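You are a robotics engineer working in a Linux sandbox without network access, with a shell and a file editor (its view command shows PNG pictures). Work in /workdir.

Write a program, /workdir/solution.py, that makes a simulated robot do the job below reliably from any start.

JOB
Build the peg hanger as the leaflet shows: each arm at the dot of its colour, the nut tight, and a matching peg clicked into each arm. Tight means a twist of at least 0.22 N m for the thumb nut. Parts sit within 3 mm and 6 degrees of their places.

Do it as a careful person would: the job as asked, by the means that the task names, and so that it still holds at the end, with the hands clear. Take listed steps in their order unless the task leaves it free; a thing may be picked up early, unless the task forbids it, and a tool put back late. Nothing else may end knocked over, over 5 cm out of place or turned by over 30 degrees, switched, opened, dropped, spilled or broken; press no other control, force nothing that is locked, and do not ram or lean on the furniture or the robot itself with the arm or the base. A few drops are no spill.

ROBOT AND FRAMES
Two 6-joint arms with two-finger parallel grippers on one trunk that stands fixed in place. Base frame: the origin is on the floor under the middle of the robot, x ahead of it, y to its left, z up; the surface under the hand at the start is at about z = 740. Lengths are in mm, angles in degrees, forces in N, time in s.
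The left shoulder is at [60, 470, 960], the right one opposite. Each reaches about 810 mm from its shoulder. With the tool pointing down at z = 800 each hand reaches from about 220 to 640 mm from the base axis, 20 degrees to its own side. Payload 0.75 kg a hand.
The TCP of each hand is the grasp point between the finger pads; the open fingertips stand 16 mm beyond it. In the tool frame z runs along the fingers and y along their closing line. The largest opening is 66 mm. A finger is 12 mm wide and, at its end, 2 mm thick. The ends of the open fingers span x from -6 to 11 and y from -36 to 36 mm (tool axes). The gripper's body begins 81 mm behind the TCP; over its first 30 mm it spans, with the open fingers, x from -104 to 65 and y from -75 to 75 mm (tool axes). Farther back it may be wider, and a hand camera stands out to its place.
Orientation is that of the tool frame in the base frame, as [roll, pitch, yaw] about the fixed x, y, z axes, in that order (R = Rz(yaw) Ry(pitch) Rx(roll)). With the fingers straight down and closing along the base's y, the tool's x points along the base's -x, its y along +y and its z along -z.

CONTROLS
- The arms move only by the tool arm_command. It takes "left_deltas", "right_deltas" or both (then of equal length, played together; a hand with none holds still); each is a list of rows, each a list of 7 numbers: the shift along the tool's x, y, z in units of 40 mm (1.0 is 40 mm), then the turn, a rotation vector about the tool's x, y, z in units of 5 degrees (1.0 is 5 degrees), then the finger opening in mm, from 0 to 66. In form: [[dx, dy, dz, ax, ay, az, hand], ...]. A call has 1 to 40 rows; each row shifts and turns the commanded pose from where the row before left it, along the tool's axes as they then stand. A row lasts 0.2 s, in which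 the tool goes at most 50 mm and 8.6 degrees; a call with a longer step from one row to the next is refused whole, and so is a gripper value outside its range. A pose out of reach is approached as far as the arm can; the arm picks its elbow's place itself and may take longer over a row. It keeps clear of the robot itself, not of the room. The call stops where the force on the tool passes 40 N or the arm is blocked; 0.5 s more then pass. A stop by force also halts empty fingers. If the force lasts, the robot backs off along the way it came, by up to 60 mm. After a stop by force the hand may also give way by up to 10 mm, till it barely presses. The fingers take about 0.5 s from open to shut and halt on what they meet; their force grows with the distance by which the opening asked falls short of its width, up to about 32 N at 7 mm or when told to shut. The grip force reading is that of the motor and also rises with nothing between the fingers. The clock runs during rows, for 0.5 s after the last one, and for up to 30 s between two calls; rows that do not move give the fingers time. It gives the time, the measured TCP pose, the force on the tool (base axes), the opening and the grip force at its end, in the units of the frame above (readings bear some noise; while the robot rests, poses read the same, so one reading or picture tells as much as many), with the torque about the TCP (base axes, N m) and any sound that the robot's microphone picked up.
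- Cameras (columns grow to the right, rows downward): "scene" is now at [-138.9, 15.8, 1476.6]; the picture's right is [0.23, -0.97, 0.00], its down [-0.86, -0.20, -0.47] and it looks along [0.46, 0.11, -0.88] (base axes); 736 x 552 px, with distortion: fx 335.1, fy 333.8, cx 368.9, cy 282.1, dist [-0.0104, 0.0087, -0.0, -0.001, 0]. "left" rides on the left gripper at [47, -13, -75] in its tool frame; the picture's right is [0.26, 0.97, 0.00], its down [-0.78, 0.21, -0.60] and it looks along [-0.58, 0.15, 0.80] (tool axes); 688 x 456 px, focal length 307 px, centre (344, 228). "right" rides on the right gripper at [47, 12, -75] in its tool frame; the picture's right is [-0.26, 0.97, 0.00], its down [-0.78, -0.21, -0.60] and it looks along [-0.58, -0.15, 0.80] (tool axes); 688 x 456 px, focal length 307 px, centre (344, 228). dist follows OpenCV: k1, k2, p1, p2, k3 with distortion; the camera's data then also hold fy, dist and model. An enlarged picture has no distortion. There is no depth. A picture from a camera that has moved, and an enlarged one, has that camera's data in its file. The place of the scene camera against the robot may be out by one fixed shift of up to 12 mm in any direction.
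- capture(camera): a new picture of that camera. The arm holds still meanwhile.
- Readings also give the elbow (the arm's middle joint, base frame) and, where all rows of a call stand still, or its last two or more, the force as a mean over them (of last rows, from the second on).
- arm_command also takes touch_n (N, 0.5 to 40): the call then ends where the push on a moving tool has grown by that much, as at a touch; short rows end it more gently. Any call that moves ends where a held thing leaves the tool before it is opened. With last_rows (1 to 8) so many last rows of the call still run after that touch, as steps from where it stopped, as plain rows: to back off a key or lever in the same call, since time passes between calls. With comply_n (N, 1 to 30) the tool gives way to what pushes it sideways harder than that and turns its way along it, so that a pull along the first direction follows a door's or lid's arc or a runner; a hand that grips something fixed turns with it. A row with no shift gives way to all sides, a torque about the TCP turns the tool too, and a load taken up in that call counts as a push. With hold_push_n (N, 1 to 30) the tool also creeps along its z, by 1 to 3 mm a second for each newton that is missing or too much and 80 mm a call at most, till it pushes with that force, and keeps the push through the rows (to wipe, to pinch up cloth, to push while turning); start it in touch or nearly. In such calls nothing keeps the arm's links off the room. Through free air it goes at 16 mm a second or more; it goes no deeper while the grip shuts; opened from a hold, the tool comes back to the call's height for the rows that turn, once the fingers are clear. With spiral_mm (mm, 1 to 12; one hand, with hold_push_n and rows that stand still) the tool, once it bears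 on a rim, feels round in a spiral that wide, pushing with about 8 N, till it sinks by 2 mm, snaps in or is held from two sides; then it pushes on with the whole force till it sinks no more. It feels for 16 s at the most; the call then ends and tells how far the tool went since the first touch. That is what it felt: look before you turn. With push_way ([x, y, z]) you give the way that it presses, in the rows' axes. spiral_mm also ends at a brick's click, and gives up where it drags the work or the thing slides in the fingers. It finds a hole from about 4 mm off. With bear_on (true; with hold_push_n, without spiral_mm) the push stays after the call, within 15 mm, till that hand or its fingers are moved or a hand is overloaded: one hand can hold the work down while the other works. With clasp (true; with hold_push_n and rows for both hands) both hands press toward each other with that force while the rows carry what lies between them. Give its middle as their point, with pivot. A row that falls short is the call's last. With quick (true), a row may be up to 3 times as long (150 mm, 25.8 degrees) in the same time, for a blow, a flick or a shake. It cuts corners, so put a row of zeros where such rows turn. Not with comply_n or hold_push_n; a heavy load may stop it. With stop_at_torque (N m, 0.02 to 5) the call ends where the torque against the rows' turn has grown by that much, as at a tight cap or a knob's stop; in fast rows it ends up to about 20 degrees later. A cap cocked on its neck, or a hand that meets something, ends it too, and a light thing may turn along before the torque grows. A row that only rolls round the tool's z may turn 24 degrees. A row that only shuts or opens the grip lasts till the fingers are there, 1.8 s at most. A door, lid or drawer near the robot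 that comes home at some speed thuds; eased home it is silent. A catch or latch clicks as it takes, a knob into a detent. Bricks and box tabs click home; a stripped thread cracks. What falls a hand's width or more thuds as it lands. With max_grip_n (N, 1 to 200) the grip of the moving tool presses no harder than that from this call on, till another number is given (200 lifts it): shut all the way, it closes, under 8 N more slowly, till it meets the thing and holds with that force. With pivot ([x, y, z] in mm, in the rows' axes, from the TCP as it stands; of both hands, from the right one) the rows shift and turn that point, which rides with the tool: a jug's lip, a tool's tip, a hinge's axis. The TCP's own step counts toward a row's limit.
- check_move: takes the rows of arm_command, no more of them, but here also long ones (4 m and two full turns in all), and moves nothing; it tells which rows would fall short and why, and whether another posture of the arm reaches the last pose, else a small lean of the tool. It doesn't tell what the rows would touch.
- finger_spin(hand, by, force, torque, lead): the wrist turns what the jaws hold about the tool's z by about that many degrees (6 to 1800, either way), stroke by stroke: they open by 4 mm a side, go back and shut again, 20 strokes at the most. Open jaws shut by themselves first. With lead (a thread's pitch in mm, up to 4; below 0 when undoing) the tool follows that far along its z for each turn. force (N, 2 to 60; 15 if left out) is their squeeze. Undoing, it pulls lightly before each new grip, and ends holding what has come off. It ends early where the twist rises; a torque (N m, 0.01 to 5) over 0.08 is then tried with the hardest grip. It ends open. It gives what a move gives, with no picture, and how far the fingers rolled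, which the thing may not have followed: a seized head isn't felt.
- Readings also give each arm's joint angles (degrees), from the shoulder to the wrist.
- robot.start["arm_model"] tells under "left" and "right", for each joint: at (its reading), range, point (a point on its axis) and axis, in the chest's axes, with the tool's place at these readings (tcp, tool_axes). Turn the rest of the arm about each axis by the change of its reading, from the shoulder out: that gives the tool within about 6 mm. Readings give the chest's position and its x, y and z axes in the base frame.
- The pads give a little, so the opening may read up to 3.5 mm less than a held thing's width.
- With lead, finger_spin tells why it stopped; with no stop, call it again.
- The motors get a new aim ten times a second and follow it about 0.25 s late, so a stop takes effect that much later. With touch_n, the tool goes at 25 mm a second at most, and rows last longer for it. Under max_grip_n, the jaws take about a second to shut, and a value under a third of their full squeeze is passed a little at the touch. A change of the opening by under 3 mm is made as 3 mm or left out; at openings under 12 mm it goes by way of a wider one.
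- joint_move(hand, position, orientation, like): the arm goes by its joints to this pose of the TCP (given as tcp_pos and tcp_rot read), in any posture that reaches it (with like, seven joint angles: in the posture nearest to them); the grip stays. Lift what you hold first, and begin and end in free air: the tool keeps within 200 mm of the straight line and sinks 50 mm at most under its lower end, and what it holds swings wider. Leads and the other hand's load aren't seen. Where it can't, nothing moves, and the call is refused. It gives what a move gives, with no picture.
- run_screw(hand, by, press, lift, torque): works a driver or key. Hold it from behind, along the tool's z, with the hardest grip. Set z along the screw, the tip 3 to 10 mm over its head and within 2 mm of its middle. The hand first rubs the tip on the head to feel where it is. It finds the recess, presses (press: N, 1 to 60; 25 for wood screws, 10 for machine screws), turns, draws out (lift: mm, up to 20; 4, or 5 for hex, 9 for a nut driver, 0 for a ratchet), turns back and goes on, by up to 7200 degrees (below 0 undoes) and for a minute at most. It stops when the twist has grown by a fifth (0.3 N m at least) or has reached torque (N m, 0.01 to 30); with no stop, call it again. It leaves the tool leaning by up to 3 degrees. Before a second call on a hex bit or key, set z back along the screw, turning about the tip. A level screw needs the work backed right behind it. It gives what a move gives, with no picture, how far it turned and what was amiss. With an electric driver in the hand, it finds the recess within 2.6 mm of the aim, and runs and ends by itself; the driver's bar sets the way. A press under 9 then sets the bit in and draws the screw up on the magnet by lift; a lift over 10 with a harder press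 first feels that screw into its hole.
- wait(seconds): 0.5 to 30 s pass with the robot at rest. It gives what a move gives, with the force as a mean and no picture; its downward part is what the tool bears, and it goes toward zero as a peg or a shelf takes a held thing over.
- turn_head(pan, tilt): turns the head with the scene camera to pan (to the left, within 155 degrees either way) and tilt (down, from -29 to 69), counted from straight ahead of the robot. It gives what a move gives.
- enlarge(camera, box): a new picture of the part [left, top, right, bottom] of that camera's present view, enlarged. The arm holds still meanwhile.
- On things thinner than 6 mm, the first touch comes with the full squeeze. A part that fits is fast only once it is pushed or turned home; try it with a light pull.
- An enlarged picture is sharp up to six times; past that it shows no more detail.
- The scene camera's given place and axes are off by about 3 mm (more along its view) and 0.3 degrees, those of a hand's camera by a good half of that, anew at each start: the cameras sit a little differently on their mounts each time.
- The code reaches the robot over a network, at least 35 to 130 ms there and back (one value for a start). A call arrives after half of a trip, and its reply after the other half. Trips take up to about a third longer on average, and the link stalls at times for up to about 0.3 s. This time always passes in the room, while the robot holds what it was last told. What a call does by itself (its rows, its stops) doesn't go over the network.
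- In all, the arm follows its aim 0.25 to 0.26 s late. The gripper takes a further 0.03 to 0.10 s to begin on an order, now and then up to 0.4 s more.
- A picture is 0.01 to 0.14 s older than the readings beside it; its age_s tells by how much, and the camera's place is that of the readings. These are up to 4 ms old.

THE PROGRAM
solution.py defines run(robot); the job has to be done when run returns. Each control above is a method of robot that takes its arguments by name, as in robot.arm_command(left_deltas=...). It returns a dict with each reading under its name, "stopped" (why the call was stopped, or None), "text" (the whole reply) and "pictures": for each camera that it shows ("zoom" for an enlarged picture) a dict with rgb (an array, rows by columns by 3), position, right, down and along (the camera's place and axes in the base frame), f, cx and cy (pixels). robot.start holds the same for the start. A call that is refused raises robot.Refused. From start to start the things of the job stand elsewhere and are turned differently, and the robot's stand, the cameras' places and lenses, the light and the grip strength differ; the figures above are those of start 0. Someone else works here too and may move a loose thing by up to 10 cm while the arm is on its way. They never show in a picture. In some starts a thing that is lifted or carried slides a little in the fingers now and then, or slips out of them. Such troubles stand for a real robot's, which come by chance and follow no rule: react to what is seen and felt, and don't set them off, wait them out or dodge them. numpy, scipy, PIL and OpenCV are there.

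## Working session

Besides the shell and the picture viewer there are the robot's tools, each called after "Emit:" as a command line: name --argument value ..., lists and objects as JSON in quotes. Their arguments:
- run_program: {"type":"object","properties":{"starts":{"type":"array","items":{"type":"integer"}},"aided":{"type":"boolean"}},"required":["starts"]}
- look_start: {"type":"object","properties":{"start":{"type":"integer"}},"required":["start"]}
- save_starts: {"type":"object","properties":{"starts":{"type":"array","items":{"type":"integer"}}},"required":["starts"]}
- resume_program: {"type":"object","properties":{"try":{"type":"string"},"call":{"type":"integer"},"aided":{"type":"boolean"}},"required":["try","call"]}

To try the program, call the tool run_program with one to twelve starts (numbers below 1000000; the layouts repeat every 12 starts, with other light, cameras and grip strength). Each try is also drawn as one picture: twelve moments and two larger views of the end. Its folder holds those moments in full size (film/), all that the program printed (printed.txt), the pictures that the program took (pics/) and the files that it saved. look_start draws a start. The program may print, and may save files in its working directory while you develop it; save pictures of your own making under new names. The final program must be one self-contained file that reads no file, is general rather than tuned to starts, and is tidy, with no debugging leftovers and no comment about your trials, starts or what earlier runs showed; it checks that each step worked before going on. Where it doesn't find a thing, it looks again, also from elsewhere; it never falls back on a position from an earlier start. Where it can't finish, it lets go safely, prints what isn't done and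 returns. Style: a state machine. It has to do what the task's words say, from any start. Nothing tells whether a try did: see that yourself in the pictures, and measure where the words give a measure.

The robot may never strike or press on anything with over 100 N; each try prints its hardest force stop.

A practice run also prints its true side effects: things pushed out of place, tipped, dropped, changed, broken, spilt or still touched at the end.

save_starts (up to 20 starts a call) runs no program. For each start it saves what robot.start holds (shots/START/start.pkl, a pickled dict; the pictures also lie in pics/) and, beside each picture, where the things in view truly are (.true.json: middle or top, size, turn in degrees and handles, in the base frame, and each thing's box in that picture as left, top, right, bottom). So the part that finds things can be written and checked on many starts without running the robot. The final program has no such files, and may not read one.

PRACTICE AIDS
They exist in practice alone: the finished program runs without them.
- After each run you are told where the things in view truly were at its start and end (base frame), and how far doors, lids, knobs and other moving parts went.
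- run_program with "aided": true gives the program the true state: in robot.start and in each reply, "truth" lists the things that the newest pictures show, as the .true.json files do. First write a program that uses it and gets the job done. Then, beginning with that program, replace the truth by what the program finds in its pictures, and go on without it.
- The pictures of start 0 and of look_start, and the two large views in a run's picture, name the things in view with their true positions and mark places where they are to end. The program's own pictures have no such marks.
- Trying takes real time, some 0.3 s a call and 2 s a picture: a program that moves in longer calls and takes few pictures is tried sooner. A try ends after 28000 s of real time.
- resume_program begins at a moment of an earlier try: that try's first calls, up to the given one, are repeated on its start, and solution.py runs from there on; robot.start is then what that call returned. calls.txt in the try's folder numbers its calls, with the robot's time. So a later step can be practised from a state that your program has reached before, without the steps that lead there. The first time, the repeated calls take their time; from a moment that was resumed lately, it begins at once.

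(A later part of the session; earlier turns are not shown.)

```bash
cd /workdir; cat src/40_hand.py src/45_eyes.py
```

```text
# ---------------------------------------------------------------- driving one arm

class Setback(Exception):
    """A step did not work out; the state machine looks again and goes on from what it sees."""


def between(a, b, share):
    """The pose part of the way from a to b, along a straight line."""
    turn = rot(share * unrot(b[:3, :3] @ a[:3, :3].T))
    return pose(turn @ a[:3, :3], a[:3, 3] + share * (b[:3, 3] - a[:3, 3]))


def row_count(a, b, shift=47.0, turn=8.3):
    step = twist(inverse(a) @ b)
    return max(1, int(np.ceil(max(norm(step[:3]) / shift, norm(step[3:]) / turn))))


def backed(tool, back, up=0.0):
    """A tool pose drawn back along the fingers and lifted."""
    return shifted(tool, up * UP - back * tool[:3, 2])


class Hand:
    """One arm. Poses and joint angles are true ones: the readings corrected by the calibration.

    The joints are soft and stick, so the motors' `aim` leads them by a modelled lag plus a learnt `bias`.
    A stop or a row that falls short moves the aim by an unknown amount; the hand is then `adrift`.
    A held part is the `load`; `hold` is its pose in the tool frame.
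    """

    STIFFNESS = np.array([43.0, 265.0, 227.0, 10.0, 37.0, 10.0])
    REVERSAL_COST = np.array([0.2, 9.0, 4.0, 0.2, 0.3, 0.1])
    FOREARM = Shape([box((-32, 32), (-32, 32), (-20, Links.FOREARM + 20))])

    def __init__(self, robot, side):
        self.robot, self.side, self.gripper = robot, side, Gripper(side)
        self.model, self.links = Links(side), Links(side)
        self.offsets, self.bias, self.way = np.zeros((3, 6))
        self.opening, self.load, self.hold = WIDEST, None, None
        self.read(robot.start)
        self.aim, self.adrift = self.model.forward(self.reading), True
        self.parking = self.model.solve(pose(tool_axes(55 * self.links.sign, 54), (400, -400 * self.links.sign, 1020)))

    def read(self, reply):
        """Take the joint readings, refined by the finer reading of the tool's pose."""
        angles = np.delete(reply[self.side + "_joint angles"], 2)
        axes = Rotation.from_euler("xyz", reply[self.side + "_tcp_rot"], degrees=True).as_matrix()
        frame, slopes = self.model.forward(angles), self.model.jacobian(angles)
        miss = np.r_[reply[self.side + "_tcp_pos"] - frame[:3, 3], unrot(axes @ frame[:3, :3].T)]
        weighted = slopes.T / np.repeat([0.1, 0.06], 3) ** 2
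        self.reading = angles + np.linalg.solve(weighted @ slopes + np.eye(6) / 0.05 ** 2, weighted @ miss)
        self.width = reply[self.side + "_grip_width"]
        self.force = np.array(reply[self.side + "_ft_force"])
        self.moment = np.array(reply[self.side + "_moment"])
        self.reply = reply
        if self.load:
            self.load.frame = self.frame @ self.hold

    @property
    def angles(self):
        return self.reading + self.offsets

    @property
    def frame(self):
        return self.links.forward(self.angles)

    @property
    def bodies(self):
        forearm = self.FOREARM, self.links.chain(self.angles)[1]
        return self.gripper.bodies(self.frame, self.width + 1) + [forearm]

    @property
    def tip(self):
        """The leading point of the load, in the tool frame."""
        return apply(self.hold, self.load.tip)

    @property
    def gripping(self):
        return self.load is not None and self.opening == 0 and self.width > 4

    def correction(self, reading):
        """The motion that takes a pose as read to the true one."""
        return self.links.forward(reading + self.offsets) @ inverse(self.model.forward(reading))

    def solve(self, frame):
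        angles = self.links.solve(frame)
        if self.links.room(angles) < -8:
            raise Setback(f"the {self.side} hand cannot reach that far")
        return angles

    def send(self, aims, openings=None, **options):
        """Play motor aims, one row each or more where a step is too long. Returns why it stopped, or None."""
        rows = []
        for aim, opening in zip(aims, openings or [self.opening] * len(aims)):
            start, count = self.aim, row_count(self.aim, aim)
            for index in range(count):
                target = between(start, aim, (index + 1) / count)
                step = twist(inverse(self.aim) @ target).round(7)
                rows.append([*(step[:3] / 40).tolist(), *(step[3:] / 5).tolist(), float(opening)])
                self.aim, self.opening = target, opening
        stopped = None
        while rows and not stopped:
            self.read(self.robot.arm_command(**{self.side + "_deltas": rows[:40]}, **options))
            rows, stopped = rows[40:], self.reply["stopped"]
            self.adrift |= bool(stopped) or "out of reach" in self.reply["text"]
        if stopped:
            self.aim = self.model.forward(self.reading + 0.6 * self.links.lag(self.angles, 0))
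        return stopped

    def move(self, aims, openings=None, **options):
        stopped = self.send(aims, openings, **options)
        if stopped:
            raise Setback(f"the {self.side} hand was {stopped}")

    def aim_for(self, angles, way, extra=0):
        """The motor aim that brings the joints, moving that way, to these angles."""
        lead = angles - self.offsets + self.links.lag(angles, way) + self.bias + extra
        lead[2] = max(lead[2], Links.STRAIGHT + 8)
        return self.model.forward(lead)

    def learn(self, moved):
        """Update the bias from where the joints have come to rest in free air."""
        gap = self.model.solve(self.aim) - self.reading
        low, high = gap - self.links.lag(self.angles, 1), gap - self.links.lag(self.angles, -1)
        at_edge = (np.abs(self.way) == 1) & (moved * self.way > 0.03)
        self.bias = np.nan_to_num(np.where(at_edge, np.where(self.way > 0, low, high), np.clip(self.bias, low, high)))

    def aims_along(self, path):
        self.bias, aims = np.zeros(6), []
        for previous, angles in zip([self.angles] + path, path):
            self.way = np.clip((angles - previous) / 0.12, -1, 1)
            aims.append(self.aim_for(angles, self.way))
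        return aims

    def follow(self, path, rest=0):
        """Move through free air along a path of joint angles."""
        aims = self.aims_along(path)
        self.move(aims + aims[-1:] * rest)
        self.learn(self.way)
        if self.adrift or np.abs(self.bias).max() > 2.5:
            self.anchor(path[-1])

    def line(self, start, goal, step=20.0):
        """Joint angles along the straight line between two poses."""
        count = row_count(start, goal, step, step / 4)
        return [self.solve(between(start, goal, (index + 1) / count)) for index in range(count)]

    def spaced(self, path):
        """A dense path of joint angles, thinned out to one point a row."""
        frames = self.links.forward(path)
        shifts = np.linalg.norm(np.diff(frames[:, :3, 3], axis=0), axis=1)
        turned = np.degrees(np.linalg.norm(np.diff(frames[:, :3, :3], axis=0), axis=(1, 2)) / np.sqrt(2))
        rows = np.r_[0, np.cumsum(np.max([shifts / 44, turned / 7.8, np.abs(np.diff(path, axis=0)).max(1) / 12], 0))]
        marks = np.linspace(0, rows[-1], int(rows[-1]) + 2)[1:]
        return list(np.column_stack([np.interp(marks, rows, joint) for joint in path.T]))

    def route(self, room, start, goal):
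        """A path between two postures that arches over the obstacles, with whatever the hand holds."""
        cloud = self.gripper.cloud(max(self.opening, self.width))
        if self.load:
            cloud = np.vstack([cloud, apply(self.hold, self.load.points)])
        shares = np.linspace(0, 1, 49)[:, None]
        best, best_clearance = None, -np.inf
        for arch, delay in ((0, 0), (4, 0), (9, 0.5), (15, 0.8), (22, 1), (32, 1)):
            path = start + (shares - delay * sin(360 * shares) / (2 * np.pi)) * (goal - start)
            path[:, 1] -= arch * sin(180 * shares[:, 0])
            frames = self.links.forward(path)
            points, places = apply_all(frames, cloud), frames[:, :3, 3]
            close = np.linalg.norm(places[:, None] - places[[0, -1]], axis=2).min(1) < 25
            clearance = np.where(close, room.clearance(points, 0) + 1, room.clearance(points, 2))[1:-1].min()
            if clearance > best_clearance:
                best, best_clearance = path, clearance
            if clearance > 0:
                break
        if best_clearance < -10:
            raise Setback(f"the {self.side} hand has no clear way")
        return self.spaced(best)

    def travel(self, room, goal, leave=(), arrive=None, rest=1):
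        """Go through the tool poses `leave`, over to the posture `goal`, and straight on to the pose `arrive`."""
        path = [self.angles]
        for frame in leave:
            path += self.line(self.links.forward(path[-1]), frame)
        if self.adrift and leave:
            self.follow(path[1:])
            path = [self.angles]
        path += self.route(room, path[-1], goal)
        if arrive is not None:
            path += self.line(self.links.forward(goal), arrive, 15)
        self.follow(path[1:], rest)

    def reachable(self, frames):
        return [frame for frame in frames if self.links.room(self.links.solve(frame)) > -6]

    def anchor(self, angles):
        """Go to joint angles in free air by an absolute move, which also tells where the motors' aim is."""
        self.bias, self.way = np.zeros((2, 6))
        aim = self.aim_for(angles, self.way)
        self.read(self.robot.joint_move(
            hand=self.side, position=aim[:3, 3].tolist(), like=np.insert(angles, 2, 0).tolist(),
            orientation=Rotation.from_matrix(aim[:3, :3]).as_euler("xyz", degrees=True).tolist()))
        self.aim, self.adrift = aim, False

    def slopes_at(self, point):
        """The Jacobian of a point of the tool."""
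        slopes = self.links.jacobian(self.angles)
        slopes[:3] += np.radians(np.cross(slopes[3:].T, self.frame[:3, :3] @ point).T)
        return slopes

    def miss(self, goal, point):
        return np.r_[apply(goal, point) - apply(self.frame, point), unrot(goal[:3, :3] @ self.frame[:3, :3].T)]

    def nudge(self, goal, point, touching=False):
        """One small step that brings a point of the tool to its place in a goal pose.

        The big joints stick most, so they turn back only where the others cannot make up for them.
        """
        slack = np.array([0.25, 0.25, 0.8, 0.7, 0.7, 0.7])
        slopes, miss = self.slopes_at(point) / slack[:, None], self.miss(goal, point) / slack
        options = []
        for frozen in ([], [1], [2], [1, 2]):
            free = slopes * ~np.isin(np.arange(6), frozen)
            step = np.linalg.solve(free.T @ free + 0.05 * np.eye(6), free.T @ miss)
            options.append((norm(slopes @ step - miss) ** 2 + self.REVERSAL_COST @ (step * self.way < -0.02), step))
        step = min(options, key=lambda option: option[0])[1]
        self.way = np.where(np.abs(step) > 0.02, np.sign(step), self.way)
        before = self.angles
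        self.move([self.aim_for(before + step, self.way)])
        if not touching:
            self.learn(self.angles - before)

    def steer(self, goal, point, level, height, tries=4):
        """Nudge until a point is within a level distance and a height of its place. Returns whether it is."""
        for remaining in range(tries, -1, -1):
            miss = self.miss(goal, point)
            if norm(miss[:2]) < level and abs(miss[2]) < height and norm(miss[3:]) < 2:
                return True
            if remaining:
                self.nudge(goal, point)
        return False

    def exert(self, angles, point, force, torque=0.0, rows=2):
        """Aim so far beyond a posture that a point of the tool pushes down there, and twists clockwise."""
        load = self.slopes_at(point).T @ [0, 0, -force * np.degrees(0.001), 0, 0, -torque]
        extra = np.degrees(load / self.STIFFNESS)
        self.way = np.clip(extra / 0.15, -1, 1)
        start, goal = self.aim, self.aim_for(angles, self.way, extra)
        return self.send([between(start, goal, (row + 1) / rows) for row in range(rows)])

    def feel(self, force):
        """Press the load on a rim and feel round for the hole."""
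        self.send([self.aim] * 2, hold_push_n=force, spiral_mm=4, push_way=(-UP @ self.aim[:3, :3]).tolist())
        self.adrift = True

    def heard(self, sound):
        return sound in self.reply["text"]

    def set_fingers(self, opening, **options):
        self.move([self.aim], [opening], **options)


# ---------------------------------------------------------------- cameras and their calibration

class Eyes:
    """Takes pictures with calibrated camera poses. All cameras are calibrated together on views of the hub."""

    CAMERAS = ("left", "right", "scene")

    def __init__(self, robot, hands):
        self.robot, self.hands = robot, hands
        self.mounts = {camera: np.eye(4) for camera in self.CAMERAS}
        self.lenses = {camera: View(robot.start["pictures"][camera]) for camera in self.CAMERAS}
        self.seats = {side: inverse(hand.frame) @ self.lenses[side].frame for side, hand in hands.items()}
        self.sightings, self.known = [], np.zeros((7, 6))

    def place(self, camera, given, reading):
        correction = self.hands[camera].correction(reading) if camera in self.hands else np.eye(4)
        return correction @ given @ self.mounts[camera]

    def view(self, camera, picture):
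        view = View(picture)
        view.camera, view.given = camera, view.frame
        view.reading = self.hands[camera].reading if camera in self.hands else None
        view.frame = self.place(camera, view.given, view.reading)
        return view

    def seat(self, side):
        """A hand camera's pose in its tool frame."""
        return self.seats[side] @ self.mounts[side]

    def capture(self, camera):
        self.lenses[camera] = self.view(camera, self.robot.capture(camera=camera)["pictures"][camera])
        return self.lenses[camera]

    def outlook(self, camera, tool=None):
        """The whole view that a camera has now, or would have at a tool pose, without taking a picture."""
        lens = copy.copy(self.lenses[camera])
        if camera in self.hands:
            lens.frame = (self.hands[camera].frame if tool is None else tool) @ self.seat(camera)
        else:
            lens.frame = self.place(camera, lens.given, None)
        return lens

    def zoom(self, camera, points, margin):
        """An enlarged picture that shows the points and a margin in millimetres round them."""
        lens = self.outlook(camera)
        size = np.array([lens.width, lens.height], float)
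        pixels = np.clip(lens.pixels(points), 0, size)
        low, high = pixels.min(0), pixels.max(0)
        half = size * np.clip(((high - low + 2 * margin * lens.scale(points.mean(0))) / size).max(), 1 / 6, 1) / 2
        middle = np.clip((low + high) / 2, half, size - half)
        reply = self.robot.enlarge(camera=camera, box=np.r_[middle - half, middle + half].round(1).tolist())
        return self.view(camera, reply["pictures"]["zoom"])

    def calibrate(self, view, fit, hub):
        """Add a sighting of the hub and solve for all offsets again. Returns the hub's pose."""
        weight = np.linalg.cholesky(np.linalg.inv(fit.covariance + np.diag(np.repeat([0.2, 0.03], 3) ** 2))).T
        self.sightings.append((view.camera, view.given, view.reading, inverse(view.frame) @ fit.frame, weight))
        level = upright(heading(hub), (hub[0, 3], hub[1, 3], HUB_TOP))
        joints, mount = [0.6, 0.6, 0.6, 2, 2, 2], [1.2, 1.2, 2.5, 0.17, 0.17, 0.17]
        spread = np.array([joints, joints, [2.5] * 6, mount, mount, [7, 7, 7, 0.3, 0.3, 0.3], [99, 99, 0.2, 0.1, 0.1, 99]])

        def misses(values):
            self.known = values.reshape(7, 6).copy()
            for hand, offsets, shift in zip(self.hands.values(), self.known, self.known[2].reshape(2, 3)):
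                hand.offsets, hand.links.shoulder = offsets, hand.model.shoulder + shift
            self.mounts = dict(zip(self.CAMERAS, map(untwist, self.known[3:6])))
            return np.concatenate([values / spread.ravel()] + [
                weight @ twist(inverse(self.place(camera, given, reading) @ seen) @ level @ untwist(self.known[6]))
                for camera, given, reading, seen, weight in self.sightings])

        values = np.r_[self.known[:6].ravel(), twist(inverse(level) @ hub)]
        miss = misses(values)
        slopes = np.column_stack([(misses(values + step) - miss) * 100 for step in np.eye(len(values)) * 0.01])
        for _ in range(3):
            values = values - np.linalg.lstsq(slopes, misses(values), rcond=None)[0]
        misses(values)
        return level @ untwist(self.known[6])
```

```bash
cd /workdir; cat src/50_planning.py src/60_world.py
```

```text
# ---------------------------------------------------------------- choosing hands and grips

class Hold:
    """A hand at a part that has some pose, with one of the part's grips, which it may come at with a `skew`."""

    def __init__(self, hand, grip, frame, cost, skew=(0, 0)):
        self.hand, self.grip, self.frame, self.cost, self.skew = hand, grip, frame, cost, skew
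        self.key, self.free = (hand.side, id(grip)), None
        self.opening = min(grip.opening + 0.5 * abs(skew[0]) + 0.1 * abs(skew[1]), WIDEST)

    def tool_at(self, frame):
        return frame @ self.grip.askew(*self.skew)

    @property
    def tool(self):
        return self.tool_at(self.frame)


def strain(links, angles):
    """How badly a posture suits fine work: stretched, near a joint limit or twisted."""
    room = links.room(angles)
    stretch = np.maximum(60 + Links.STRAIGHT - angles[..., 2], 0) / 17
    cost = (stretch ** 2 + (np.maximum(28 - angles[..., 4], 0) / 12) ** 2 + (np.maximum(9 - room, 0) / 6) ** 2
            + np.abs(angles[..., 3]) / 120 + np.abs(angles[..., 5]) / 150)
    return np.where(room > 1.5, cost, np.inf)


class Planner:
    """Finds the way of one part to a goal: in one hand, by way of the table, or from hand to hand."""

    SPOTS = [(x, y) for x in (305, 360, 420) for y in range(-240, 241, 60)]
    MEETING = (370, 0, 960)
    SKEWS = [(yaw, roll) for yaw in (0, 14, -14, 27, -27) for roll in (0, 16, -16)][1:]

    def __init__(self, hands, room, part, failed=()):
        self.hands, self.room, self.part, self.failed = hands, room, part, failed

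    def holds(self, frames, costs=0.0, among=None, skew=(0, 0)):
        """The holds within reach at some poses of the part, cheapest first; `among` limits hands and grips."""
        frames, found = np.array(frames), []
        for hand in self.hands.values():
            grips = self.part.grips if among is None else [hold.grip for hold in among.values() if hold.hand is hand]
            if grips and len(frames):
                tools = frames[:, None] @ np.array([grip.askew(*skew) for grip in grips])
                cost = strain(hand.links, hand.links.solve(tools)) + np.reshape(costs, (-1, 1))
                cost += [2 * self.failed.count((hand.side, id(grip))) for grip in grips]
                found += [Hold(hand, grips[g], frames[f], cost[f, g], skew) for f, g in np.argwhere(cost < 20)]
        return sorted(found, key=lambda hold: hold.cost)

    def free(self, hold):
        """Whether the hand fits there, open and shut, and can lift from there."""
        if hold.free is None:
            hand, tool = hold.hand, hold.tool
            hold.free = (all(self.room.hand_clearance(hand.gripper, tool, opening)[0] >= 0
                             for opening in (hold.opening, hold.grip.width))
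                         and hand.links.room(hand.links.solve(raised(tool, 45))) > -2)
            if hold.free and any(hold.skew):
                cloud = apply(inverse(hold.frame) @ tool, hand.gripper.cloud(hold.opening))
                hold.free = self.part.shape.distance(cloud).min() > 2.5
        return hold.free

    def best_of_each(self, holds):
        """For each hand and grip, the cheapest hold that is free."""
        best = {}
        for hold in holds:
            if hold.key not in best and self.free(hold):
                best[hold.key] = hold
        return best

    def linked(self, frames, ends):
        """For each pose of the part, the (cost, hold there, end) that lead on to one of the ends, cheapest first."""
        links = {frame.tobytes(): [] for frame in frames}
        for hold in self.holds(frames, among=ends):
            end = ends[hold.key]
            links[hold.frame.tobytes()].append((hold.cost + hold.grip.cost + end.cost, hold, end))
        return [sorted(links[frame.tobytes()], key=lambda link: link[0]) for frame in frames]

    def direct(self, takes, puts):
        for key in takes.keys() & puts.keys():
            yield takes[key].cost + takes[key].grip.cost + puts[key].cost, [takes[key], puts[key]]

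    def table_poses(self, rests):
        part = self.part
        frames = [part.laid(rest, yaw, spot, TABLE) for rest in rests for spot in self.SPOTS for yaw in range(0, 360, 20)]
        points = apply_all(np.array(frames), part.points[::5])
        return [frame for frame, height in zip(frames, self.room.height(points, 2).max(1)) if height < TABLE + 15]

    def by_table(self, takes, puts):
        frames = self.table_poses(self.part.rests[:1])
        pairs = [(downs, ups) for downs, ups in zip(self.linked(frames, takes), self.linked(frames, puts)) if downs and ups]
        for downs, ups in sorted(pairs, key=lambda pair: pair[0][0][0] + pair[1][0][0])[:25]:
            down, up = (next((link for link in links if self.free(link[1])), None) for links in (downs, ups))
            if down and up:
                yield down[0] + up[0] + 4, [down[2], down[1], up[1], up[2]]

    def apart(self, giver, taker):
        """Whether two hands can hold the part together, the one coming and the other leaving."""
        for back_giver, back_taker in ((0, 0), (0, 15), (0, 40), (15, 0), (40, 0)):
            cloud = apply(backed(taker.grip.frame, back_taker), taker.hand.gripper.cloud(taker.grip.opening))
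            for opening in (giver.grip.width, giver.grip.opening):
                bodies = giver.hand.gripper.bodies(backed(giver.grip.frame, back_giver), opening)
                for (shape, frame), margin in zip(bodies, (7, 7, 22)):
                    if shape.distance(apply(inverse(frame), cloud)).min() < margin:
                        return False
        return True

    def by_hand(self, takes, puts):
        frames = [pose(rot_z(yaw) @ rest, self.MEETING) for yaw in range(0, 360, 15) for rest in self.part.airs]
        pairs = {}
        for gives, gets in zip(self.linked(frames, takes), self.linked(frames, puts)):
            for give, get in itertools.product(gives, gets):
                key, cost = (give[1].key, get[1].key), give[0] + get[0] + 5
                if give[1].hand is not get[1].hand and cost < pairs.get(key, (np.inf,))[0]:
                    pairs[key] = cost, [give[2], give[1], get[1], get[2]]
        for cost, holds in sorted(pairs.values(), key=lambda pair: pair[0]):
            give, get = holds[1:3]
            facing = (give.tool[1, 2] - get.tool[1, 2]) * give.hand.links.sign > 0.6
            if facing and norm(give.grip.point - get.grip.point) > 15 and self.apart(give, get):
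                yield cost, holds

    def by_relay(self, takes, puts):
        """Ways from one hand to the other and back."""
        relays = [Hold(hand, grip, None, 0) for hand in self.hands.values() for grip in self.part.grips]
        for cost, holds in itertools.islice(self.by_hand({hold.key: hold for hold in relays}, puts), 12):
            for first_cost, first in itertools.islice(self.by_hand(takes, {holds[1].key: holds[0]}), 1):
                yield first_cost + cost, first[:3] + holds[1:]

    def aside(self, hand):
        """The hold in which a hand lays its load down on a free part of the table, however it grips it."""
        hold = Hold(hand, Grip(apply(inverse(hand.hold), PINCH), hand.hold[:3, :3].T, hand.width + 1.3, 0), None, 0)
        for drop in (0, 8, 20, 40):
            for rest in self.part.rests[isinstance(self.part, Peg):]:
                frames = [raised(frame, drop) for frame in self.table_poses([rest])]
                for best in self.best_of_each(self.holds(frames, among={hold.key: hold})).values():
                    return best
        raise Setback(f"there is no place to put the {self.part.name} down")

    def plan(self, goals, costs):
        """The cheapest (cost, holds): one to take and one to put, and two more between them for each change of grip."""
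        takes = self.best_of_each(self.holds([self.part.frame]))
        puts = self.best_of_each(self.holds(goals, costs))
        puts = {key: hold for key, hold in puts.items() if hold.grip.precise}
        best = (np.inf, None)

        def better(plans):
            return min([best, *plans], key=lambda plan: plan[0])

        best = better(self.direct(takes, puts))
        if isinstance(self.part, Peg):
            if best[0] > 6:
                best = better(itertools.islice(self.by_hand(takes, puts), 1))
            if best[0] > 22:
                best = better(itertools.islice(self.by_relay(takes, puts), 2))
        elif lean_of(self.part.frame) > 45:
            upright_again = self.best_of_each(self.holds(self.table_poses(self.part.rests[:1])))
            best = better(itertools.islice(self.by_hand(takes, upright_again), 1))
        elif best[0] > 6:
            best = better(self.by_table(takes, puts))
            if best[0] > 14 and isinstance(self.part, Arm):
                askew = [hold for skew in self.SKEWS
                         for hold in self.holds([self.part.frame], 1 + abs(skew[0]) / 14 + abs(skew[1]) / 8, skew=skew)]
                best = better(self.by_table(self.best_of_each(sorted(askew, key=lambda hold: hold.cost)), puts))
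        return best


# ---------------------------------------------------------------- the places that the leaflet gives the parts

class Seat:
    """A place for one part on the hub or on a seated arm, filled in a step of the leaflet.

    `entry` is how far above its place the part starts to go in; `bite` further down it is surely in.
    """

    def __init__(self, step, kind, colour, base, local, entry, bite):
        self.step, self.kind, self.colour, self.name = step, kind, colour, kind(colour).name
        self.base, self.local, self.entry, self.bite = base, local, entry, bite
        self.part, self.done = None, False

    @property
    def host(self):
        return self.base.part if isinstance(self.base, Seat) else self.base

    @property
    def frame(self):
        frame = (self.host or self.base).frame @ self.local
        return upright(heading(frame), frame[:3, 3])

    def takes(self, part):
        return isinstance(part, self.kind) and part.colour == self.colour

    def gap(self, part):
        """How far the part's tip is above its place."""
        return apply(part.frame, part.tip)[2] - apply(self.frame, part.tip)[2]

    def offset(self, part):
        """How far the part's tip is beside its place."""
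        return norm((apply(part.frame, part.tip) - apply(self.frame, part.tip))[:2])

    def bites(self, part):
        return self.gap(part) < self.entry - self.bite

    def holds(self, part):
        return abs(self.gap(part)) < 1.6 and self.offset(part) < 2.5 and lean_of(part.frame) < 5

    def goals(self):
        """The poses in which the part may be let go, and what each costs."""
        if self.kind is Arm:
            return [self.frame, raised(self.frame, 7.8), raised(self.frame, 7.8) @ pose(rot_y(-4))], [0, 1, 2]
        yaws = np.arange(0, {Peg: 360, Nut: 45, Disc: 15}[self.kind], 7.5)
        frames = [self.frame @ upright(yaw, (0, 0, self.entry - 2 if self.kind is Nut else 0)) for yaw in yaws]
        return frames, [2.5 * (self.kind is Peg and yaw % 180 > 0) for yaw in yaws]


def seats_on(hub, colours):
    arms = [Seat(2 if colour in COLOURS[:2] else 3, Arm, colour, hub, upright(45 * k, rot_z(45 * k) @ SLOT), -SLOT[2], 3)
            for k, colour in enumerate(colours)]
    pegs = [Seat(arm.step + 4, Peg, arm.colour, arm, pose(None, Arm.SOCKET), Peg.PIN, 2) for arm in arms]
    disc = Seat(4, Disc, "dark", hub, np.eye(4), STUD_TOP, 3)
    nut = Seat(5, Nut, "teal", disc, pose(None, Disc.HEIGHT * UP), STUD_TOP - Disc.HEIGHT, 1.5)
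    return sorted(arms + [disc, nut] + pegs, key=lambda seat: (seat.step, -seat.frame[0, 3]))


# ---------------------------------------------------------------- what is where

class World:
    """The fixtures, the seats and the loose parts, as the cameras last showed them."""

    PLATFORM = Thing(Shape([box((-200, 185), (-700, 700), (TABLE, 865))]), np.eye(4))
    SLIPS = [pose(rot_y(pivot), (x, 0, z)) for pivot in (0, 6, -6, 12, -12, 20, -20, 30, -30, 42, -42)
             for x in (0, 4, -4, 9, -9) for z in (0, 4, -4, 9, -9)]

    def __init__(self, eyes, hands, hub, colours, leaflet):
        self.eyes, self.hands = eyes, hands
        self.hub, self.stand = Thing(hub_shape(colours), hub), Thing(stand_shape(), hub)
        self.leaflet, self.rack = leaflet and Thing(*leaflet), None
        self.seats, self.loose = seats_on(self.hub, colours), []

    @property
    def parts(self):
        return self.loose + [seat.part for seat in self.seats if seat.part]

    def items(self, *without):
        things = [self.PLATFORM, self.hub, self.stand, self.leaflet, self.rack] + self.parts
        return [thing.item for thing in things if thing and thing not in without]

    def room(self, *without):
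        return Room(self.items(*without, *(hand.load for hand in self.hands.values())))

    def hand_bodies(self, view):
        return [item for side, hand in self.hands.items() for item in hand.bodies[:2 if side == view.camera else None]]

    def blockers(self, view, *without):
        """Everything that may hide a part from a camera."""
        return self.items(self.leaflet, *without) + self.hand_bodies(view)

    def ground(self, point):
        return HUB_TOP + STAND_FLOOR if norm((point - self.stand.frame[:3, 3])[:2]) < STAND_RADIUS else TABLE

    def refit(self, view, thing, sigmas, start=None, reaches=(3.0, 1.5, 0.8, 0.5)):
        """Fit a thing near a pose that is off by about these sigmas."""
        start = thing.frame if start is None else start
        return fit_shape([(view, self.blockers(view, thing))], thing.shape, start, thing.loosely(start, sigmas), reaches)

    def survey(self, sign):
        """Look over the left (1) or right (-1) half of the table for loose parts."""
        corners = [(x, sign * y, TABLE) for x, far in ((230, 540), (840, 580)) for y in (-50, far)]
        view = self.eyes.zoom("scene", np.array(corners), 0)
        for part in list(self.loose):
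            if view.inside(view.pixels(part.corners)).all():
                start = part.frame
                fit = self.refit(view, part, (4, 4, 4, 0.5, 0.5, 2), reaches=(4.0, 2.0))
                if not fit.good(0.4, 15) or norm(level_with(view, part, fit.frame, start)[:3, 3] - start[:3, 3]) > 7:
                    self.loose.remove(part)
        self.discover(view)

    def discover(self, view):
        """Add the parts that a picture shows and that are not yet known."""
        known = [(Shape([lathe([(46, STAND_FLOOR), (46, 0)])]), self.hub.frame)] + self.items(self.stand, self.rack)
        found = find_parts(view, self.ground, self.blockers(view), known)
        self.loose += found
        self.line_up([part for part in found if isinstance(part, Peg) and lean_of(part.frame) < 10])

    def line_up(self, pegs):
        """Pegs stand with their jaws along the rack, whose place and direction follow from theirs."""
        if self.rack is None and len(pegs) > 4:
            places = np.array([peg.frame[:3, 3] for peg in pegs])
            yaw = min(range(180), key=lambda yaw: np.ptp(places @ rot_z(yaw)[:, 1]))
            local = places @ rot_z(yaw)
            (left, near, _), (right, far, _) = local.min(0) - 25, local.max(0) + 25
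            self.rack = Thing(Shape([box((left, right), (near, far), (TABLE, RACK_TOP - 2))]), upright(yaw, (0, 0, 0)))
        for peg in pegs:
            peg.frame = upright(heading((self.rack or peg).frame), [*peg.frame[:2, 3], RACK_TOP])

    def look_closely(self, hand, part):
        """Measure a part that a hand is about to take with that hand's camera."""
        view = self.eyes.zoom(hand.side, part.corners, 14)
        start = slide_search(view, part.shape, part.frame, 14, self.blockers(view, part))[0]
        slack = 0.7 if part.corners_low(part.frame) < TABLE + 6 else 3
        fit = self.refit(view, part, (6, 6, 2.5, slack, slack, 6), level_with(view, part, start, part.frame))
        if not fit.good(0.55):
            raise Setback(f"the {part.name} is not where it was")
        part.frame = fit.frame

    def watch(self, seat, part, cameras):
        """Pictures of a part at its seat, with the seat's host measured anew and each camera lined up on it."""
        host, sights = seat.host, []
        for camera in cameras:
            view = self.eyes.zoom(camera, np.vstack([part.corners, host.corners]), 10)
            if camera == "scene":
                fit = self.refit(view, host, (1.5, 1.5, 0.05, 0.1, 0.1, 2))
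                host.frame = fit.frame if fit.good(0.55) else host.frame
            else:
                start = slide_search(view, host.shape, host.frame, 6, self.blockers(view, host))[0]
                fit = self.refit(view, host, (2, 2, 2, 0.2, 0.2, 0.3), start)
                if fit.good(0.5):
                    anchor = apply(inverse(host.frame), seat.frame[:3, 3])
                    view.frame = shifted(view.frame, seat.frame[:3, 3] - apply(fit.frame, anchor))
            sights.append((view, self.blockers(view, part)))
        return sights

    def locate(self, hand, seat):
        """Measure a load over its seat from the head and from the other hand; it may have slid or swung in the grip."""
        part, pinch = hand.load, hand.frame @ pose(None, PINCH)
        if not hand.gripping:
            raise Setback(f"the {part.name} has fallen")
        sights = self.watch(seat, part, [camera for camera in ("scene", *self.hands) if camera != hand.side])

        def refine(start):
            return fit_shape(sights, part.shape, start, about(inverse(start) @ pinch, (2, 1, 2, 1.2, 4, 1.2)))

        fit = refine(part.frame)
        if not fit.good(0.62):
            evidence = Evidence([view for view, _ in sights], part.shape, self.hand_bodies)
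            starts = sorted((pinch @ slip @ inverse(pinch) @ part.frame for slip in self.SLIPS), key=evidence)
            fit = max([fit, *map(refine, starts[-3:])], key=lambda fit: fit.share * evidence(fit.frame))
        if not fit.good(0.4):
            raise Setback(f"the {part.name} has slipped in the {hand.side} hand")
        hand.hold, part.frame = inverse(hand.frame) @ fit.frame, fit.frame

    def inspect(self, seat):
        """Measure the part in a seat with all cameras. Returns whether it is there at all."""
        part, fits = seat.part, []
        sights = self.watch(seat, part, ("scene", *self.hands))
        home = seat.frame if seat.kind is Arm else upright(heading(part.frame), seat.frame[:3, 3])
        for start in (home, part.frame, raised(home, 5), raised(home, seat.entry)):
            fits.append(fit_shape(sights, part.shape, start, part.loosely(start, (1.5, 1.5, 4, 3, 3, 4))))
            if fits[-1].good(0.65):
                break
        fit = max(fits, key=lambda fit: fit.share)
        part.frame = fit.frame
        return fit.good(0.45)
```

```bash
cd /workdir; cat dev/common.py; echo ------; cat dev/cal_peg2.py; echo ------; cat dev/cal_nut.py; echo -----; cat dev/trace.py; echo ----; cat dev/mkres.py; echo ----; cat dev/x3.py; cat dev/t2.py; cat dev/show.py; cat dev/lg.sh
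```

```text
import glob, pickle, os, sys, json
_src = ''.join(open(f).read() for f in sorted(glob.glob('/workdir/src/[0-9]*.py')))
open('/tmp/_all.py','w').write(_src)
exec(compile(_src, '/tmp/_all.py', 'exec'))
np.set_printoptions(precision=2, suppress=True, linewidth=170)
def runlog(n):
    d = glob.glob('/workdir/runs/%03d_*'%n)[0] if isinstance(n,int) else n
    return d, pickle.load(open(d+'/log.pkl','rb'))
def getview(n, name):
    d, L = runlog(n)
    l = [l for l in L if l['kind']=='pic' and l['name']==name][0]
    v = View(dict(l['pic'], rgb=cv2.imread(f'{d}/{name}.png')[:,:,::-1].copy())); v.log = l
    return v
def overlay(view, items, blockers=(), s=1, edges=False):
    im = cv2.resize(view.rgb.astype(np.uint8)[:,:,::-1].copy(), None, fx=s, fy=s, interpolation=cv2.INTER_CUBIC)
    for shape, frame in items:
        if edges or (not shape.colour and not shape.marks):
            E = np.vstack([so.edges for so in shape.solids]); eye = apply(inverse(frame), view.eye)
            sight = unit(eye-E[:,0]); ok = ~shape.hides(eye, E[:,0]+0.3*unit(E[:,2]+E[:,3]))
            ok &= (apply(frame,E[:,0])-view.eye)@view.frame[:3,2]>5
            for p in view.pixels(apply(frame,E[ok,0])):
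                if np.abs(p).max()<5000: cv2.circle(im, tuple(int(x) for x in ((p+.5)*s-.5)*16), 12, (0,0,255), -1, cv2.LINE_AA, 4)
        for pts, px, n, _l, c in visible_outlines(view, shape, frame, blockers):
            for p in px: cv2.circle(im, tuple(int(x) for x in ((p+.5)*s-.5)*16), 14, (255,0,255), -1, cv2.LINE_AA, 4)
    return im
def sheet(ims, cols, out='/workdir/m1.png', sc=1):
    h=max(i.shape[0] for i in ims); w=max(i.shape[1] for i in ims)
    W=np.zeros((h*((len(ims)+cols-1)//cols), w*cols,3),np.uint8)
    for k,i in enumerate(ims): W[(k//cols)*h:(k//cols)*h+i.shape[0],(k%cols)*w:(k%cols)*w+i.shape[1]]=i
    cv2.imwrite(out, cv2.resize(W,None,fx=sc,fy=sc,interpolation=cv2.INTER_AREA))
from scipy.optimize import least_squares
from scipy.spatial import cKDTree
def calibrate(make, p, keys, obs, rounds=3, reach=5, prior=None):
    """obs: list of [view, frame, blockers]; frames are refined in place"""
    for it in range(rounds):
        sh=make(p); data=[]
        for v,F,bl in obs:
            pts=[]
            for _,px,n,_l,c in visible_outlines(v,sh,F,bl):
                o,ok=find_edges(v,px,n,c,reach); pts.append(np.c_[(px+n*o[:,None]),n*4][ok])
            data.append(np.vstack(pts))
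        cache={}
        def one(sh,i,d):
            v,F,bl=obs[i]; F=F@untwist(d)
            M=np.vstack([np.c_[px,n*4] for _,px,n,_l,c in visible_outlines(v,sh,F,[])])
            j=cKDTree(M).query(data[i])[1]
            return ((data[i][:,:2]-M[j,:2])*M[j,2:]/4).sum(1)
        x=np.array([p[k] for k in keys]); D=np.zeros((len(obs),6))
        for gn in range(2):
            sh=make(dict(p,**dict(zip(keys,x)))); r0=[one(sh,i,D[i]) for i in range(len(obs))]; r=np.concatenate(r0)
            J=np.zeros((len(r),len(keys)+6*len(obs)))
            for a,k in enumerate(keys):
                x2=x.copy(); x2[a]+=.05; s2=make(dict(p,**dict(zip(keys,x2))))
                J[:,a]=(np.concatenate([one(s2,i,D[i]) for i in range(len(obs))])-r)/.05
            o=0
            for i in range(len(obs)):
                for a in range(6):
                    d=D[i].copy(); d[a]+=.03; J[o:o+len(r0[i]),len(keys)+6*i+a]=(one(sh,i,d)-r0[i])/.03
                o+=len(r0[i])
            w=1/(1+(r/1.0)**2); w[np.abs(J).max(1)>40]=0
            A=J.T@(J*w[:,None])+np.eye(J.shape[1])*2; s=-np.linalg.solve(A,J.T@(w*r))
            x+=s[:len(keys)]; D+=s[len(keys):].reshape(-1,6)
        p.update(zip(keys,x))
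        for i in range(len(obs)): obs[i][1]=obs[i][1]@untwist(D[i])
        print('rms',np.sqrt(np.median(r**2)).round(2),{k:round(float(p[k]),2) for k in keys})
    print('sd',np.sqrt(np.diag(np.linalg.inv(A)))[:len(keys)]*.5)
def silhouette(v,sh,F,s=1):
    im=np.zeros((int(v.height*s),int(v.width*s)),np.uint8)
    for so in sh.solids:
        cv2.fillConvexPoly(im,cv2.convexHull((v.pixels(apply(F,so.corners))*s).round().astype(np.int32)),1)
    return im
def coarse(v,sh,F,R=80):
    m=silhouette(v,sh,F).astype(np.float32); t=cv2.copyMakeBorder(v.map(sh.colour)*2-1,R,R,R,R,cv2.BORDER_CONSTANT,value=0)
    c=cv2.matchTemplate(t,m,cv2.TM_CCORR); s=np.array(cv2.minMaxLoc(c)[3])-R
    c=v.pixels(apply(F,sh.corners.mean(0))); return pose(None,v.eye)@pose(turn_onto(v.rays(c),v.rays(c+s)))@pose(None,-v.eye)@F

def calls(d):
    if isinstance(d,int): d=glob.glob('/workdir/runs/%03d_*'%d)[0]
    return pickle.load(open(d+'/calls.pkl','rb'))
def unpack(rep):
    rep=dict(rep)
    if rep.get('pictures'): rep['pictures']={k:dict(p,rgb=cv2.imdecode(p['rgb'],1)) for k,p in rep['pictures'].items()}
    return rep
def callview(C,i,frame=None):
    v=View(list(unpack(C[i][2])['pictures'].values())[0])
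    if frame is not None: v.frame=frame
    return v

def snap(d,name=None,index=-1,call=None):
    """(namespace, job) restored from a state snapshot of a run"""
    from replay import Replay, load
    d=glob.glob('/workdir/runs/'+d+'*')[0]; L=[l for l in pickle.load(open(d+'/log.pkl','rb')) if l['kind']=='state' and (name is None or l['name']==name) and (call is None or l['call']<=call)]
    ns=load('/workdir/solution.py'); R=Replay(d); ns['REC']=R; l=L[index]; R.calls=[0]*(l['call']+1)
    return ns, ns['restore'](l['data']), l
------
from common import *
d=glob.glob('/workdir/runs/020_start0')[0]; C=calls(d); L=pickle.load(open(d+'/log.pkl','rb'))
F=[l for l in L if l['kind']=='fit' and l['n']==132 and l['call'] in (312,322,335,389)]
for f in F: print(f['call'],'prior',apply(f['prior'],(0,0,25)),'fit',apply(f['frame'],(0,0,25)),'cam',f['cam'][:3,3],heading(f['prior']))
T=dict(red=[(579,-193),(622,-90)],yellow=[(641,-233),(573,-145)],green=[(635,-186),(566,-98)],blue=[(628,-138),(586,-241)])
ims=[]
for f in F:
    v=callview(C,f['call'],f['cam'])
    items=[(Peg('red').shape,upright(-82,(x,y,760))) for c in T for x,y in T[c]]
    ims.append(overlay(v,items))
sheet(ims,2)
------
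from common import *
d=glob.glob('/workdir/runs/018_start3')[0]; C=calls(d); L=pickle.load(open(d+'/log.pkl','rb'))
F=[l for l in L if l['kind']=='fit' and l['colour']=='teal']
def make(p):
    z0,H,b=p['z0'],p['H'],.5
    return Shape([lathe([(p['rb'],0),(p['rb'],z0+1)],count=32),lathe([(p['rc'],z0),(p['rc'],H-b),(p['rc']-b,H)],count=16)]+[lathe([(p['r']-b,z0),(p['r'],z0+b),(p['r'],H-b),(p['r']-b,H)],((p['R']-p['r'])*cos(a),(p['R']-p['r'])*sin(a)),16) for a in range(0,360,45)],'teal')
p=dict(z0=2.5,H=18,rb=15,rc=16.6,r=5,R=18.6)
obs=[]
for f in F:
    v=callview(C,f['call'],f['cam']); fr=f['prior']; fr=upright(heading(f['frame']),[*fr[:2,3],740])
    fr=slide_search(v,make(p),fr,10)[0]
    fr=fit_shape([(v,[])],make(p),fr,(1,1,1,.3,.3,6)).frame; obs.append([v,fr,[]])
calibrate(make,p,['z0','H','rb','rc','r','R'],obs,rounds=4,reach=6)
for v,fr,_ in obs: print(fr[:3,3],unrot(fr[:3,:3]),fit_shape([(v,[])],make(p),fr,(1,1,1,.3,.3,6)).share)
sheet([cv2.resize(overlay(v,[(make(p),fr)])[100:400,180:540],None,fx=1.6,fy=1.6) for v,fr,_ in [obs[0],obs[4]]],2)
-----

# ---- development tracing and snapshots
import io as _io, base64 as _b64, zlib as _zlib, pickle as _pickle, os as _os
VERBOSE = 1
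def _wrap(cls, name, after):
    old = getattr(cls, name)
    def new(self, *a, **k):
        before = self.angles.copy() if cls is Hand else None
        out = old(self, *a, **k); after(self, out, before, *a, **k); return out
    new.__name__ = name; setattr(cls, name, new)
def _nudged(H, out, before, goal, point, touching=False):
    if VERBOSE: note('   nudge' + '!' * touching, -H.miss(goal, point), 'dq', H.angles - before, 'way', H.way.round().astype(int), 'bias', H.bias, 'Fz', H.force[2])
_wrap(Hand, 'nudge', _nudged)
_wrap(Hand, 'follow', lambda H, out, b, path, rest=0: VERBOSE and note('   follow', len(path), -H.miss(H.links.forward(path[-1]), PINCH), 'bias', H.bias))
_wrap(Hand, 'exert', lambda H, out, b, q, point, force, torque=0, rows=2: note('   exert', force, torque, out, H.miss(H.links.forward(q), point) * -1, 'dq', H.angles - q, H.force, H.moment, H.reply.get('sound') or '', *[l for l in H.reply['text'].split('\n') if 'sound' in l or 'click' in l or 'reach' in l]))
_wrap(Hand, 'feel', lambda H, out, b, force: note('   feel', H.miss(H.links.forward(b), H.tip) * -1, str(H.reply['stopped'])[30:90], _sound(H)))
def _sound(H): return [l for l in H.reply['text'].split('\n') if any(w in l for w in ('sound', 'click', 'reach', 'heard', 'thud', 'crack'))]
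_wrap(Hand, 'set_fingers', lambda H, out, b, opening, **k: note('   fingers', opening, H.width, H.miss(H.links.forward(b), PINCH) * -1))
_fit_shape = fit_shape
def fit_shape(sights, shape, start, spread, reaches=(3.0, 1.5, 0.8, 0.5)):
    f = _fit_shape(sights, shape, start, spread, reaches)
    if len(reaches) > 3:
        note('   fit', '+'.join(v.camera[0] for v, _ in sights), shape.colour or 'hub', len(shape.corners), f.share, f.count, twist(inverse(start) @ f.frame), *(['sd', np.sqrt(np.diag(f.covariance))] if f.count and VERBOSE > 1 else []))
        for v, bl in sights:
            pts = [px for _, px, *_r in visible_outlines(v, shape, f.frame, bl)]
            LOG.append(dict(kind='fit', call=v.call, at=len(REC.calls) - 1, cam=v.frame, colour=shape.colour, n=len(shape.corners), prior=start, frame=f.frame, share=f.share, pixels=np.vstack(pts + [np.zeros((0, 2))]).astype(np.float32)))
    return f
_view = Eyes.view
def _viewed(self, camera, picture):
    v = _view(self, camera, picture); v.call = len(REC.calls) - 1; return v
Eyes.view = _viewed
def _located(W, out, b, hand, seat):
    F = inverse(seat.frame) @ hand.load.frame
    note('   located tip', apply(F, hand.load.tip) - hand.load.tip, 'turn', unrot(F[:3, :3]))
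_wrap(World, 'locate', _located)
_wrap(World, 'inspect', lambda W, out, b, seat: note('   inspected', out, seat.name, 'gap', seat.gap(seat.part), 'off', seat.offset(seat.part), 'turn', unrot((inverse(seat.frame) @ seat.part.frame)[:3, :3])))
def _desc(h):
    T = h.tool; q = h.hand.links.solve(T)
    return '%s(%d,%d az%d t%d%s b%d)' % (h.hand.side[0].upper(), h.grip.point[0], h.grip.point[2], bearing(T[:3, 2]), angle_between(T[:3, 2], -UP), '^' if T[2, 0] > 0.01 else '', q[2] - 11.2)
_KINDS = (Arm, Peg, Disc, Nut)
class _P(_pickle.Pickler):
    def persistent_id(s, o):
        if o is REC: return ('robot',)
        if isinstance(o, type) and globals().get(o.__name__) is o and o.__module__ == __name__: return ('cls', o.__name__)
        if isinstance(o, Gripper): return ('gripper', 'right' if o.palm.solids[0].corners[:, 1].mean() > 0 else 'left')
        if isinstance(o, Grip):
            for k in _KINDS:
                for i, g in enumerate(k.grips):
                    if g is o: return ('grip', k.__name__, i)
        if isinstance(o, Shape):
            for (k, c), sh in Part.shapes.items():
                if sh is o: return ('shape', k.__name__, c)
        if isinstance(o, np.ndarray) and o.size > 100000: return ('none',)
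class _U(_pickle.Unpickler):
    def persistent_load(s, p):
        g = globals()
        if p[0] == 'robot': return REC
        if p[0] == 'cls': return g[p[1]]
        if p[0] == 'gripper': return Gripper(p[1])
        if p[0] == 'grip': return g[p[1]].grips[p[2]]
        if p[0] == 'shape': return g[p[1]](p[2]).shape
def snapshot(job):
    b = _io.BytesIO(); _P(b).dump(job); return _zlib.compress(b.getvalue())
def restore(data):
    return _U(_io.BytesIO(_zlib.decompress(data))).load()
STOP = lambda job, name: False
def _state(name):
    old = getattr(Job, name)
    def new(self):
        if type(REC).__name__ == 'Recorder':
            LOG.append(dict(kind='state', name=name, call=len(REC.calls) - 1, data=snapshot(self)))
        note('==', name, *([self.part.name, round(heading(self.seat.frame))] + [_desc(h) for h in self.holds] if name == 'take' else []))
        if STOP(self, name): return None
        return old(self)
    new.__name__ = name; setattr(Job, name, new)
for _n in 'find_fixtures calibrate survey choose take set_down hand_over insert lower click screw let_go check recover tighten search review finish'.split():
    if hasattr(Job, _n): _state(_n)
----
# usage: mkres.py RUN CALL [state override] [extra dev files...] -> solution.py that resumes from the snapshot at that call
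import sys,glob,pickle,base64,subprocess
run,call=sys.argv[1],int(sys.argv[2]); state=sys.argv[3] if len(sys.argv)>3 else '-'
d=glob.glob('/workdir/runs/'+run+'*')[0]
L=[l for l in pickle.load(open(d+'/log.pkl','rb')) if l['kind']=='state' and l['call']==call]
l=([x for x in L if x['name']==state] or L)[0]
open('/workdir/dev/_res.py','w').write('''
def run(robot):
    job = restore(_b64.b64decode(%r))
    for h in job.hands.values(): h.read(robot.start)
    globals().get('PATCH', lambda job: 0)(job)
    job.run(getattr(job, %r))
''' % (base64.b64encode(l['data']).decode(), l['name'] if state=='-' else state))
subprocess.run(['/workdir/dev/mk.sh','trace.py',*sys.argv[4:],'_res.py'])
print(d.split('/')[-1],call,l['name'])
----

def exp(self):
    global VERBOSE
    hold, seat, part = self.holds[1], self.seat, self.part
    hand, goal = hold.hand, inverse(seat.frame) @ hold.frame
    goal[2, 3] = seat.entry
    self.carry(hand, raised(seat.frame @ goal, 16))
    self.world.locate(hand, seat)
    VERBOSE = 0
    def tip():
        F = inverse(seat.frame) @ part.frame
        return apply(F, part.tip) - part.tip - seat.entry * UP
    spiral = [(1 + 4.0 * k / 17) * np.array([cos(52 * k), sin(52 * k), 0]) for k in range(18)] + [np.zeros(3)]
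    for method in 'ABC':
        for off in [(2.5, 0), (-2.5, 0), (0, 2.5), (0, -2.5), (2, 2), (-2, -2)]:
            mouth = lambda h: raised(seat.frame @ goal @ pose(None, (*off, 0)), h) @ inverse(hand.hold)
            hand.follow(hand.line(hand.frame, raised(hand.frame, 14 - tip()[2]), 6))
            if off == (2.5, 0): self.world.locate(hand, seat)
            hand.follow(hand.line(hand.frame, mouth(6), 4))
            hand.steer(mouth(2), hand.tip, 0.7, 1.0, 2)
            t0 = tip()
            hand.nudge(mouth(-4), hand.tip, touching=True)
            t1 = tip()
            J = hand.slopes_at(hand.tip)
            extra = np.degrees(J.T @ [0, 0, -1.0 * np.degrees(0.001), 0, 0, 0] / hand.STIFFNESS)
            q = hand.solve(mouth(-3)); txt = ''
            if t1[2] > -2:
                if method == 'A':
                    path = [hand.solve(shifted(mouth(-3), d)) for d in spiral]
                    hand.move([hand.aim_for(b, np.clip((b - a) / 0.12, -1, 1), extra) for a, b in zip([hand.angles] + path, path)])
                elif method == 'B':
                    W = np.array([1, 0.12, 0.15, 1, 1, 0.3]); A = J[:3] * W
                    path = [q + W * (A.T @ np.linalg.solve(A @ A.T + 0.05 * np.eye(3), d)) for d in spiral]
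                    soft = np.array([1, 0, 0, 1, 1, 1])
                    hand.move([hand.aim_for(b, np.where(soft, np.clip((b - a) / 0.12, -1, 1), hand.way), extra) for a, b in zip([hand.angles] + path, path)])
                else:
                    hand.send([hand.aim] * 2, hold_push_n=2, spiral_mm=4, push_way=(hand.aim[:3, :3].T @ -UP).tolist())
                    txt = hand.reply['text'].split('\n')[0][:200]; hand.adrift = True
            note(method, off, 'start', t0, 'landed', t1, 'end', tip(), hand.force, txt)
    hand.follow(hand.line(hand.frame, raised(hand.frame, 14 - tip()[2]), 6))
    self.world.locate(hand, seat)
Job.exp = exp

def STOP(job, name):
    if name == 'choose':
        for s in job.world.seats:
            if job.world.hub.frame[1, 3] < -20:
                s.done |= s.kind is Arm
            else:
                s.done |= s.kind is Nut
    return name == 'insert' and job.seat.kind is Nut
# usage: show.py run [call ...]  -> overlays of the logged fits (best of each shape)
from common import *
d=glob.glob('/workdir/runs/'+sys.argv[1]+'*')[0]; C=calls(d); L=pickle.load(open(d+'/log.pkl','rb'))
ims=[]
for c in map(int,sys.argv[2:]):
    best={}
    for f in [l for l in L if l['kind']=='fit' and l['call']==c]:
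        key=(f['colour'],f['n'])
        if key not in best or f['share']>best[key]['share']: best[key]=f
    im=callview(C,c).rgb.astype(np.uint8)[:,:,::-1].copy()
    for f,col in zip(best.values(),[(255,0,255),(255,255,0),(0,128,255)]*5):
        for p in f['pixels']: cv2.circle(im,tuple(int(x) for x in p*16),14,col,-1,cv2.LINE_AA,4)
    cv2.putText(im,str(c),(5,22),0,.7,(0,0,255),2); ims.append(cv2.resize(im,(688,round(im.shape[0]*688/im.shape[1])))[:516])
sheet(ims,2 if len(ims)<5 else 3,sc=1 if len(ims)<5 else .75)
#!/bin/sh
# usage: lg.sh RUN first last [extra grep -v pattern]
awk -v a=$2 -v b=$3 '{ if (match($0,/^\[[0-9]+/)) n=substr($0,2,RLENGTH-1)+0; if (n>=a && n<=b) print }' /workdir/runs/$1*/printed.txt | grep -v -E "${4:-zzzz}" | sed -E 's/ +/ /g; s/ dq .*Fz/ Fz/; s/ bias .*//; s/\[ /[/g' | cut -c1-170
```

```bash
cd /workdir; ls runs | tail -20; ls runs/020_start0 | head; ls runs/020_start0/pics | sed -n '1,400p' | grep png | tail -60 | tr '\n' ' '; df -h . | tail -1
```

```text
010_start19
010_start20
010_start21
010_start22
010_start23
011_start0
012_start0
012_start3
013_start0
014_start0
014_start3
015_start0
015_start3
016_start3
017_start3
018_start0
018_start3
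019_start0
020_start0
020_start3
calls.pkl
calls.txt
film
film.png
log.pkl
pics
printed.txt
solution.py
281_zoom.png 282_zoom.png 285_zoom.png 291_zoom.png 292_zoom.png 295_zoom.png 296_zoom.png 301_zoom.png 302_zoom.png 308_zoom.png 309_zoom.png 310_zoom.png 312_zoom.png 324_zoom.png 331_zoom.png 332_zoom.png 335_zoom.png 336_zoom.png 339_zoom.png 340_zoom.png 346_zoom.png 347_zoom.png 348_zoom.png 350_zoom.png 358_zoom.png 359_zoom.png 361_zoom.png 372_zoom.png 373_zoom.png 375_zoom.png 381_zoom.png 382_zoom.png 385_zoom.png 386_zoom.png 394_zoom.png 395_zoom.png 398_zoom.png 399_zoom.png 402_zoom.png 403_zoom.png 411_zoom.png 412_zoom.png 425_zoom.png 426_zoom.png 427_zoom.png 428_zoom.png 429_zoom.png 431_zoom.png 442_zoom.png 443_zoom.png 445_zoom.png 453_zoom.png 454_zoom.png 457_zoom.png 465_zoom.png 466_zoom.png 468_zoom.png 470_zoom.png 471_zoom.png 473_zoom.png /dev/vda        252G  2.5G   79G   4% /
```

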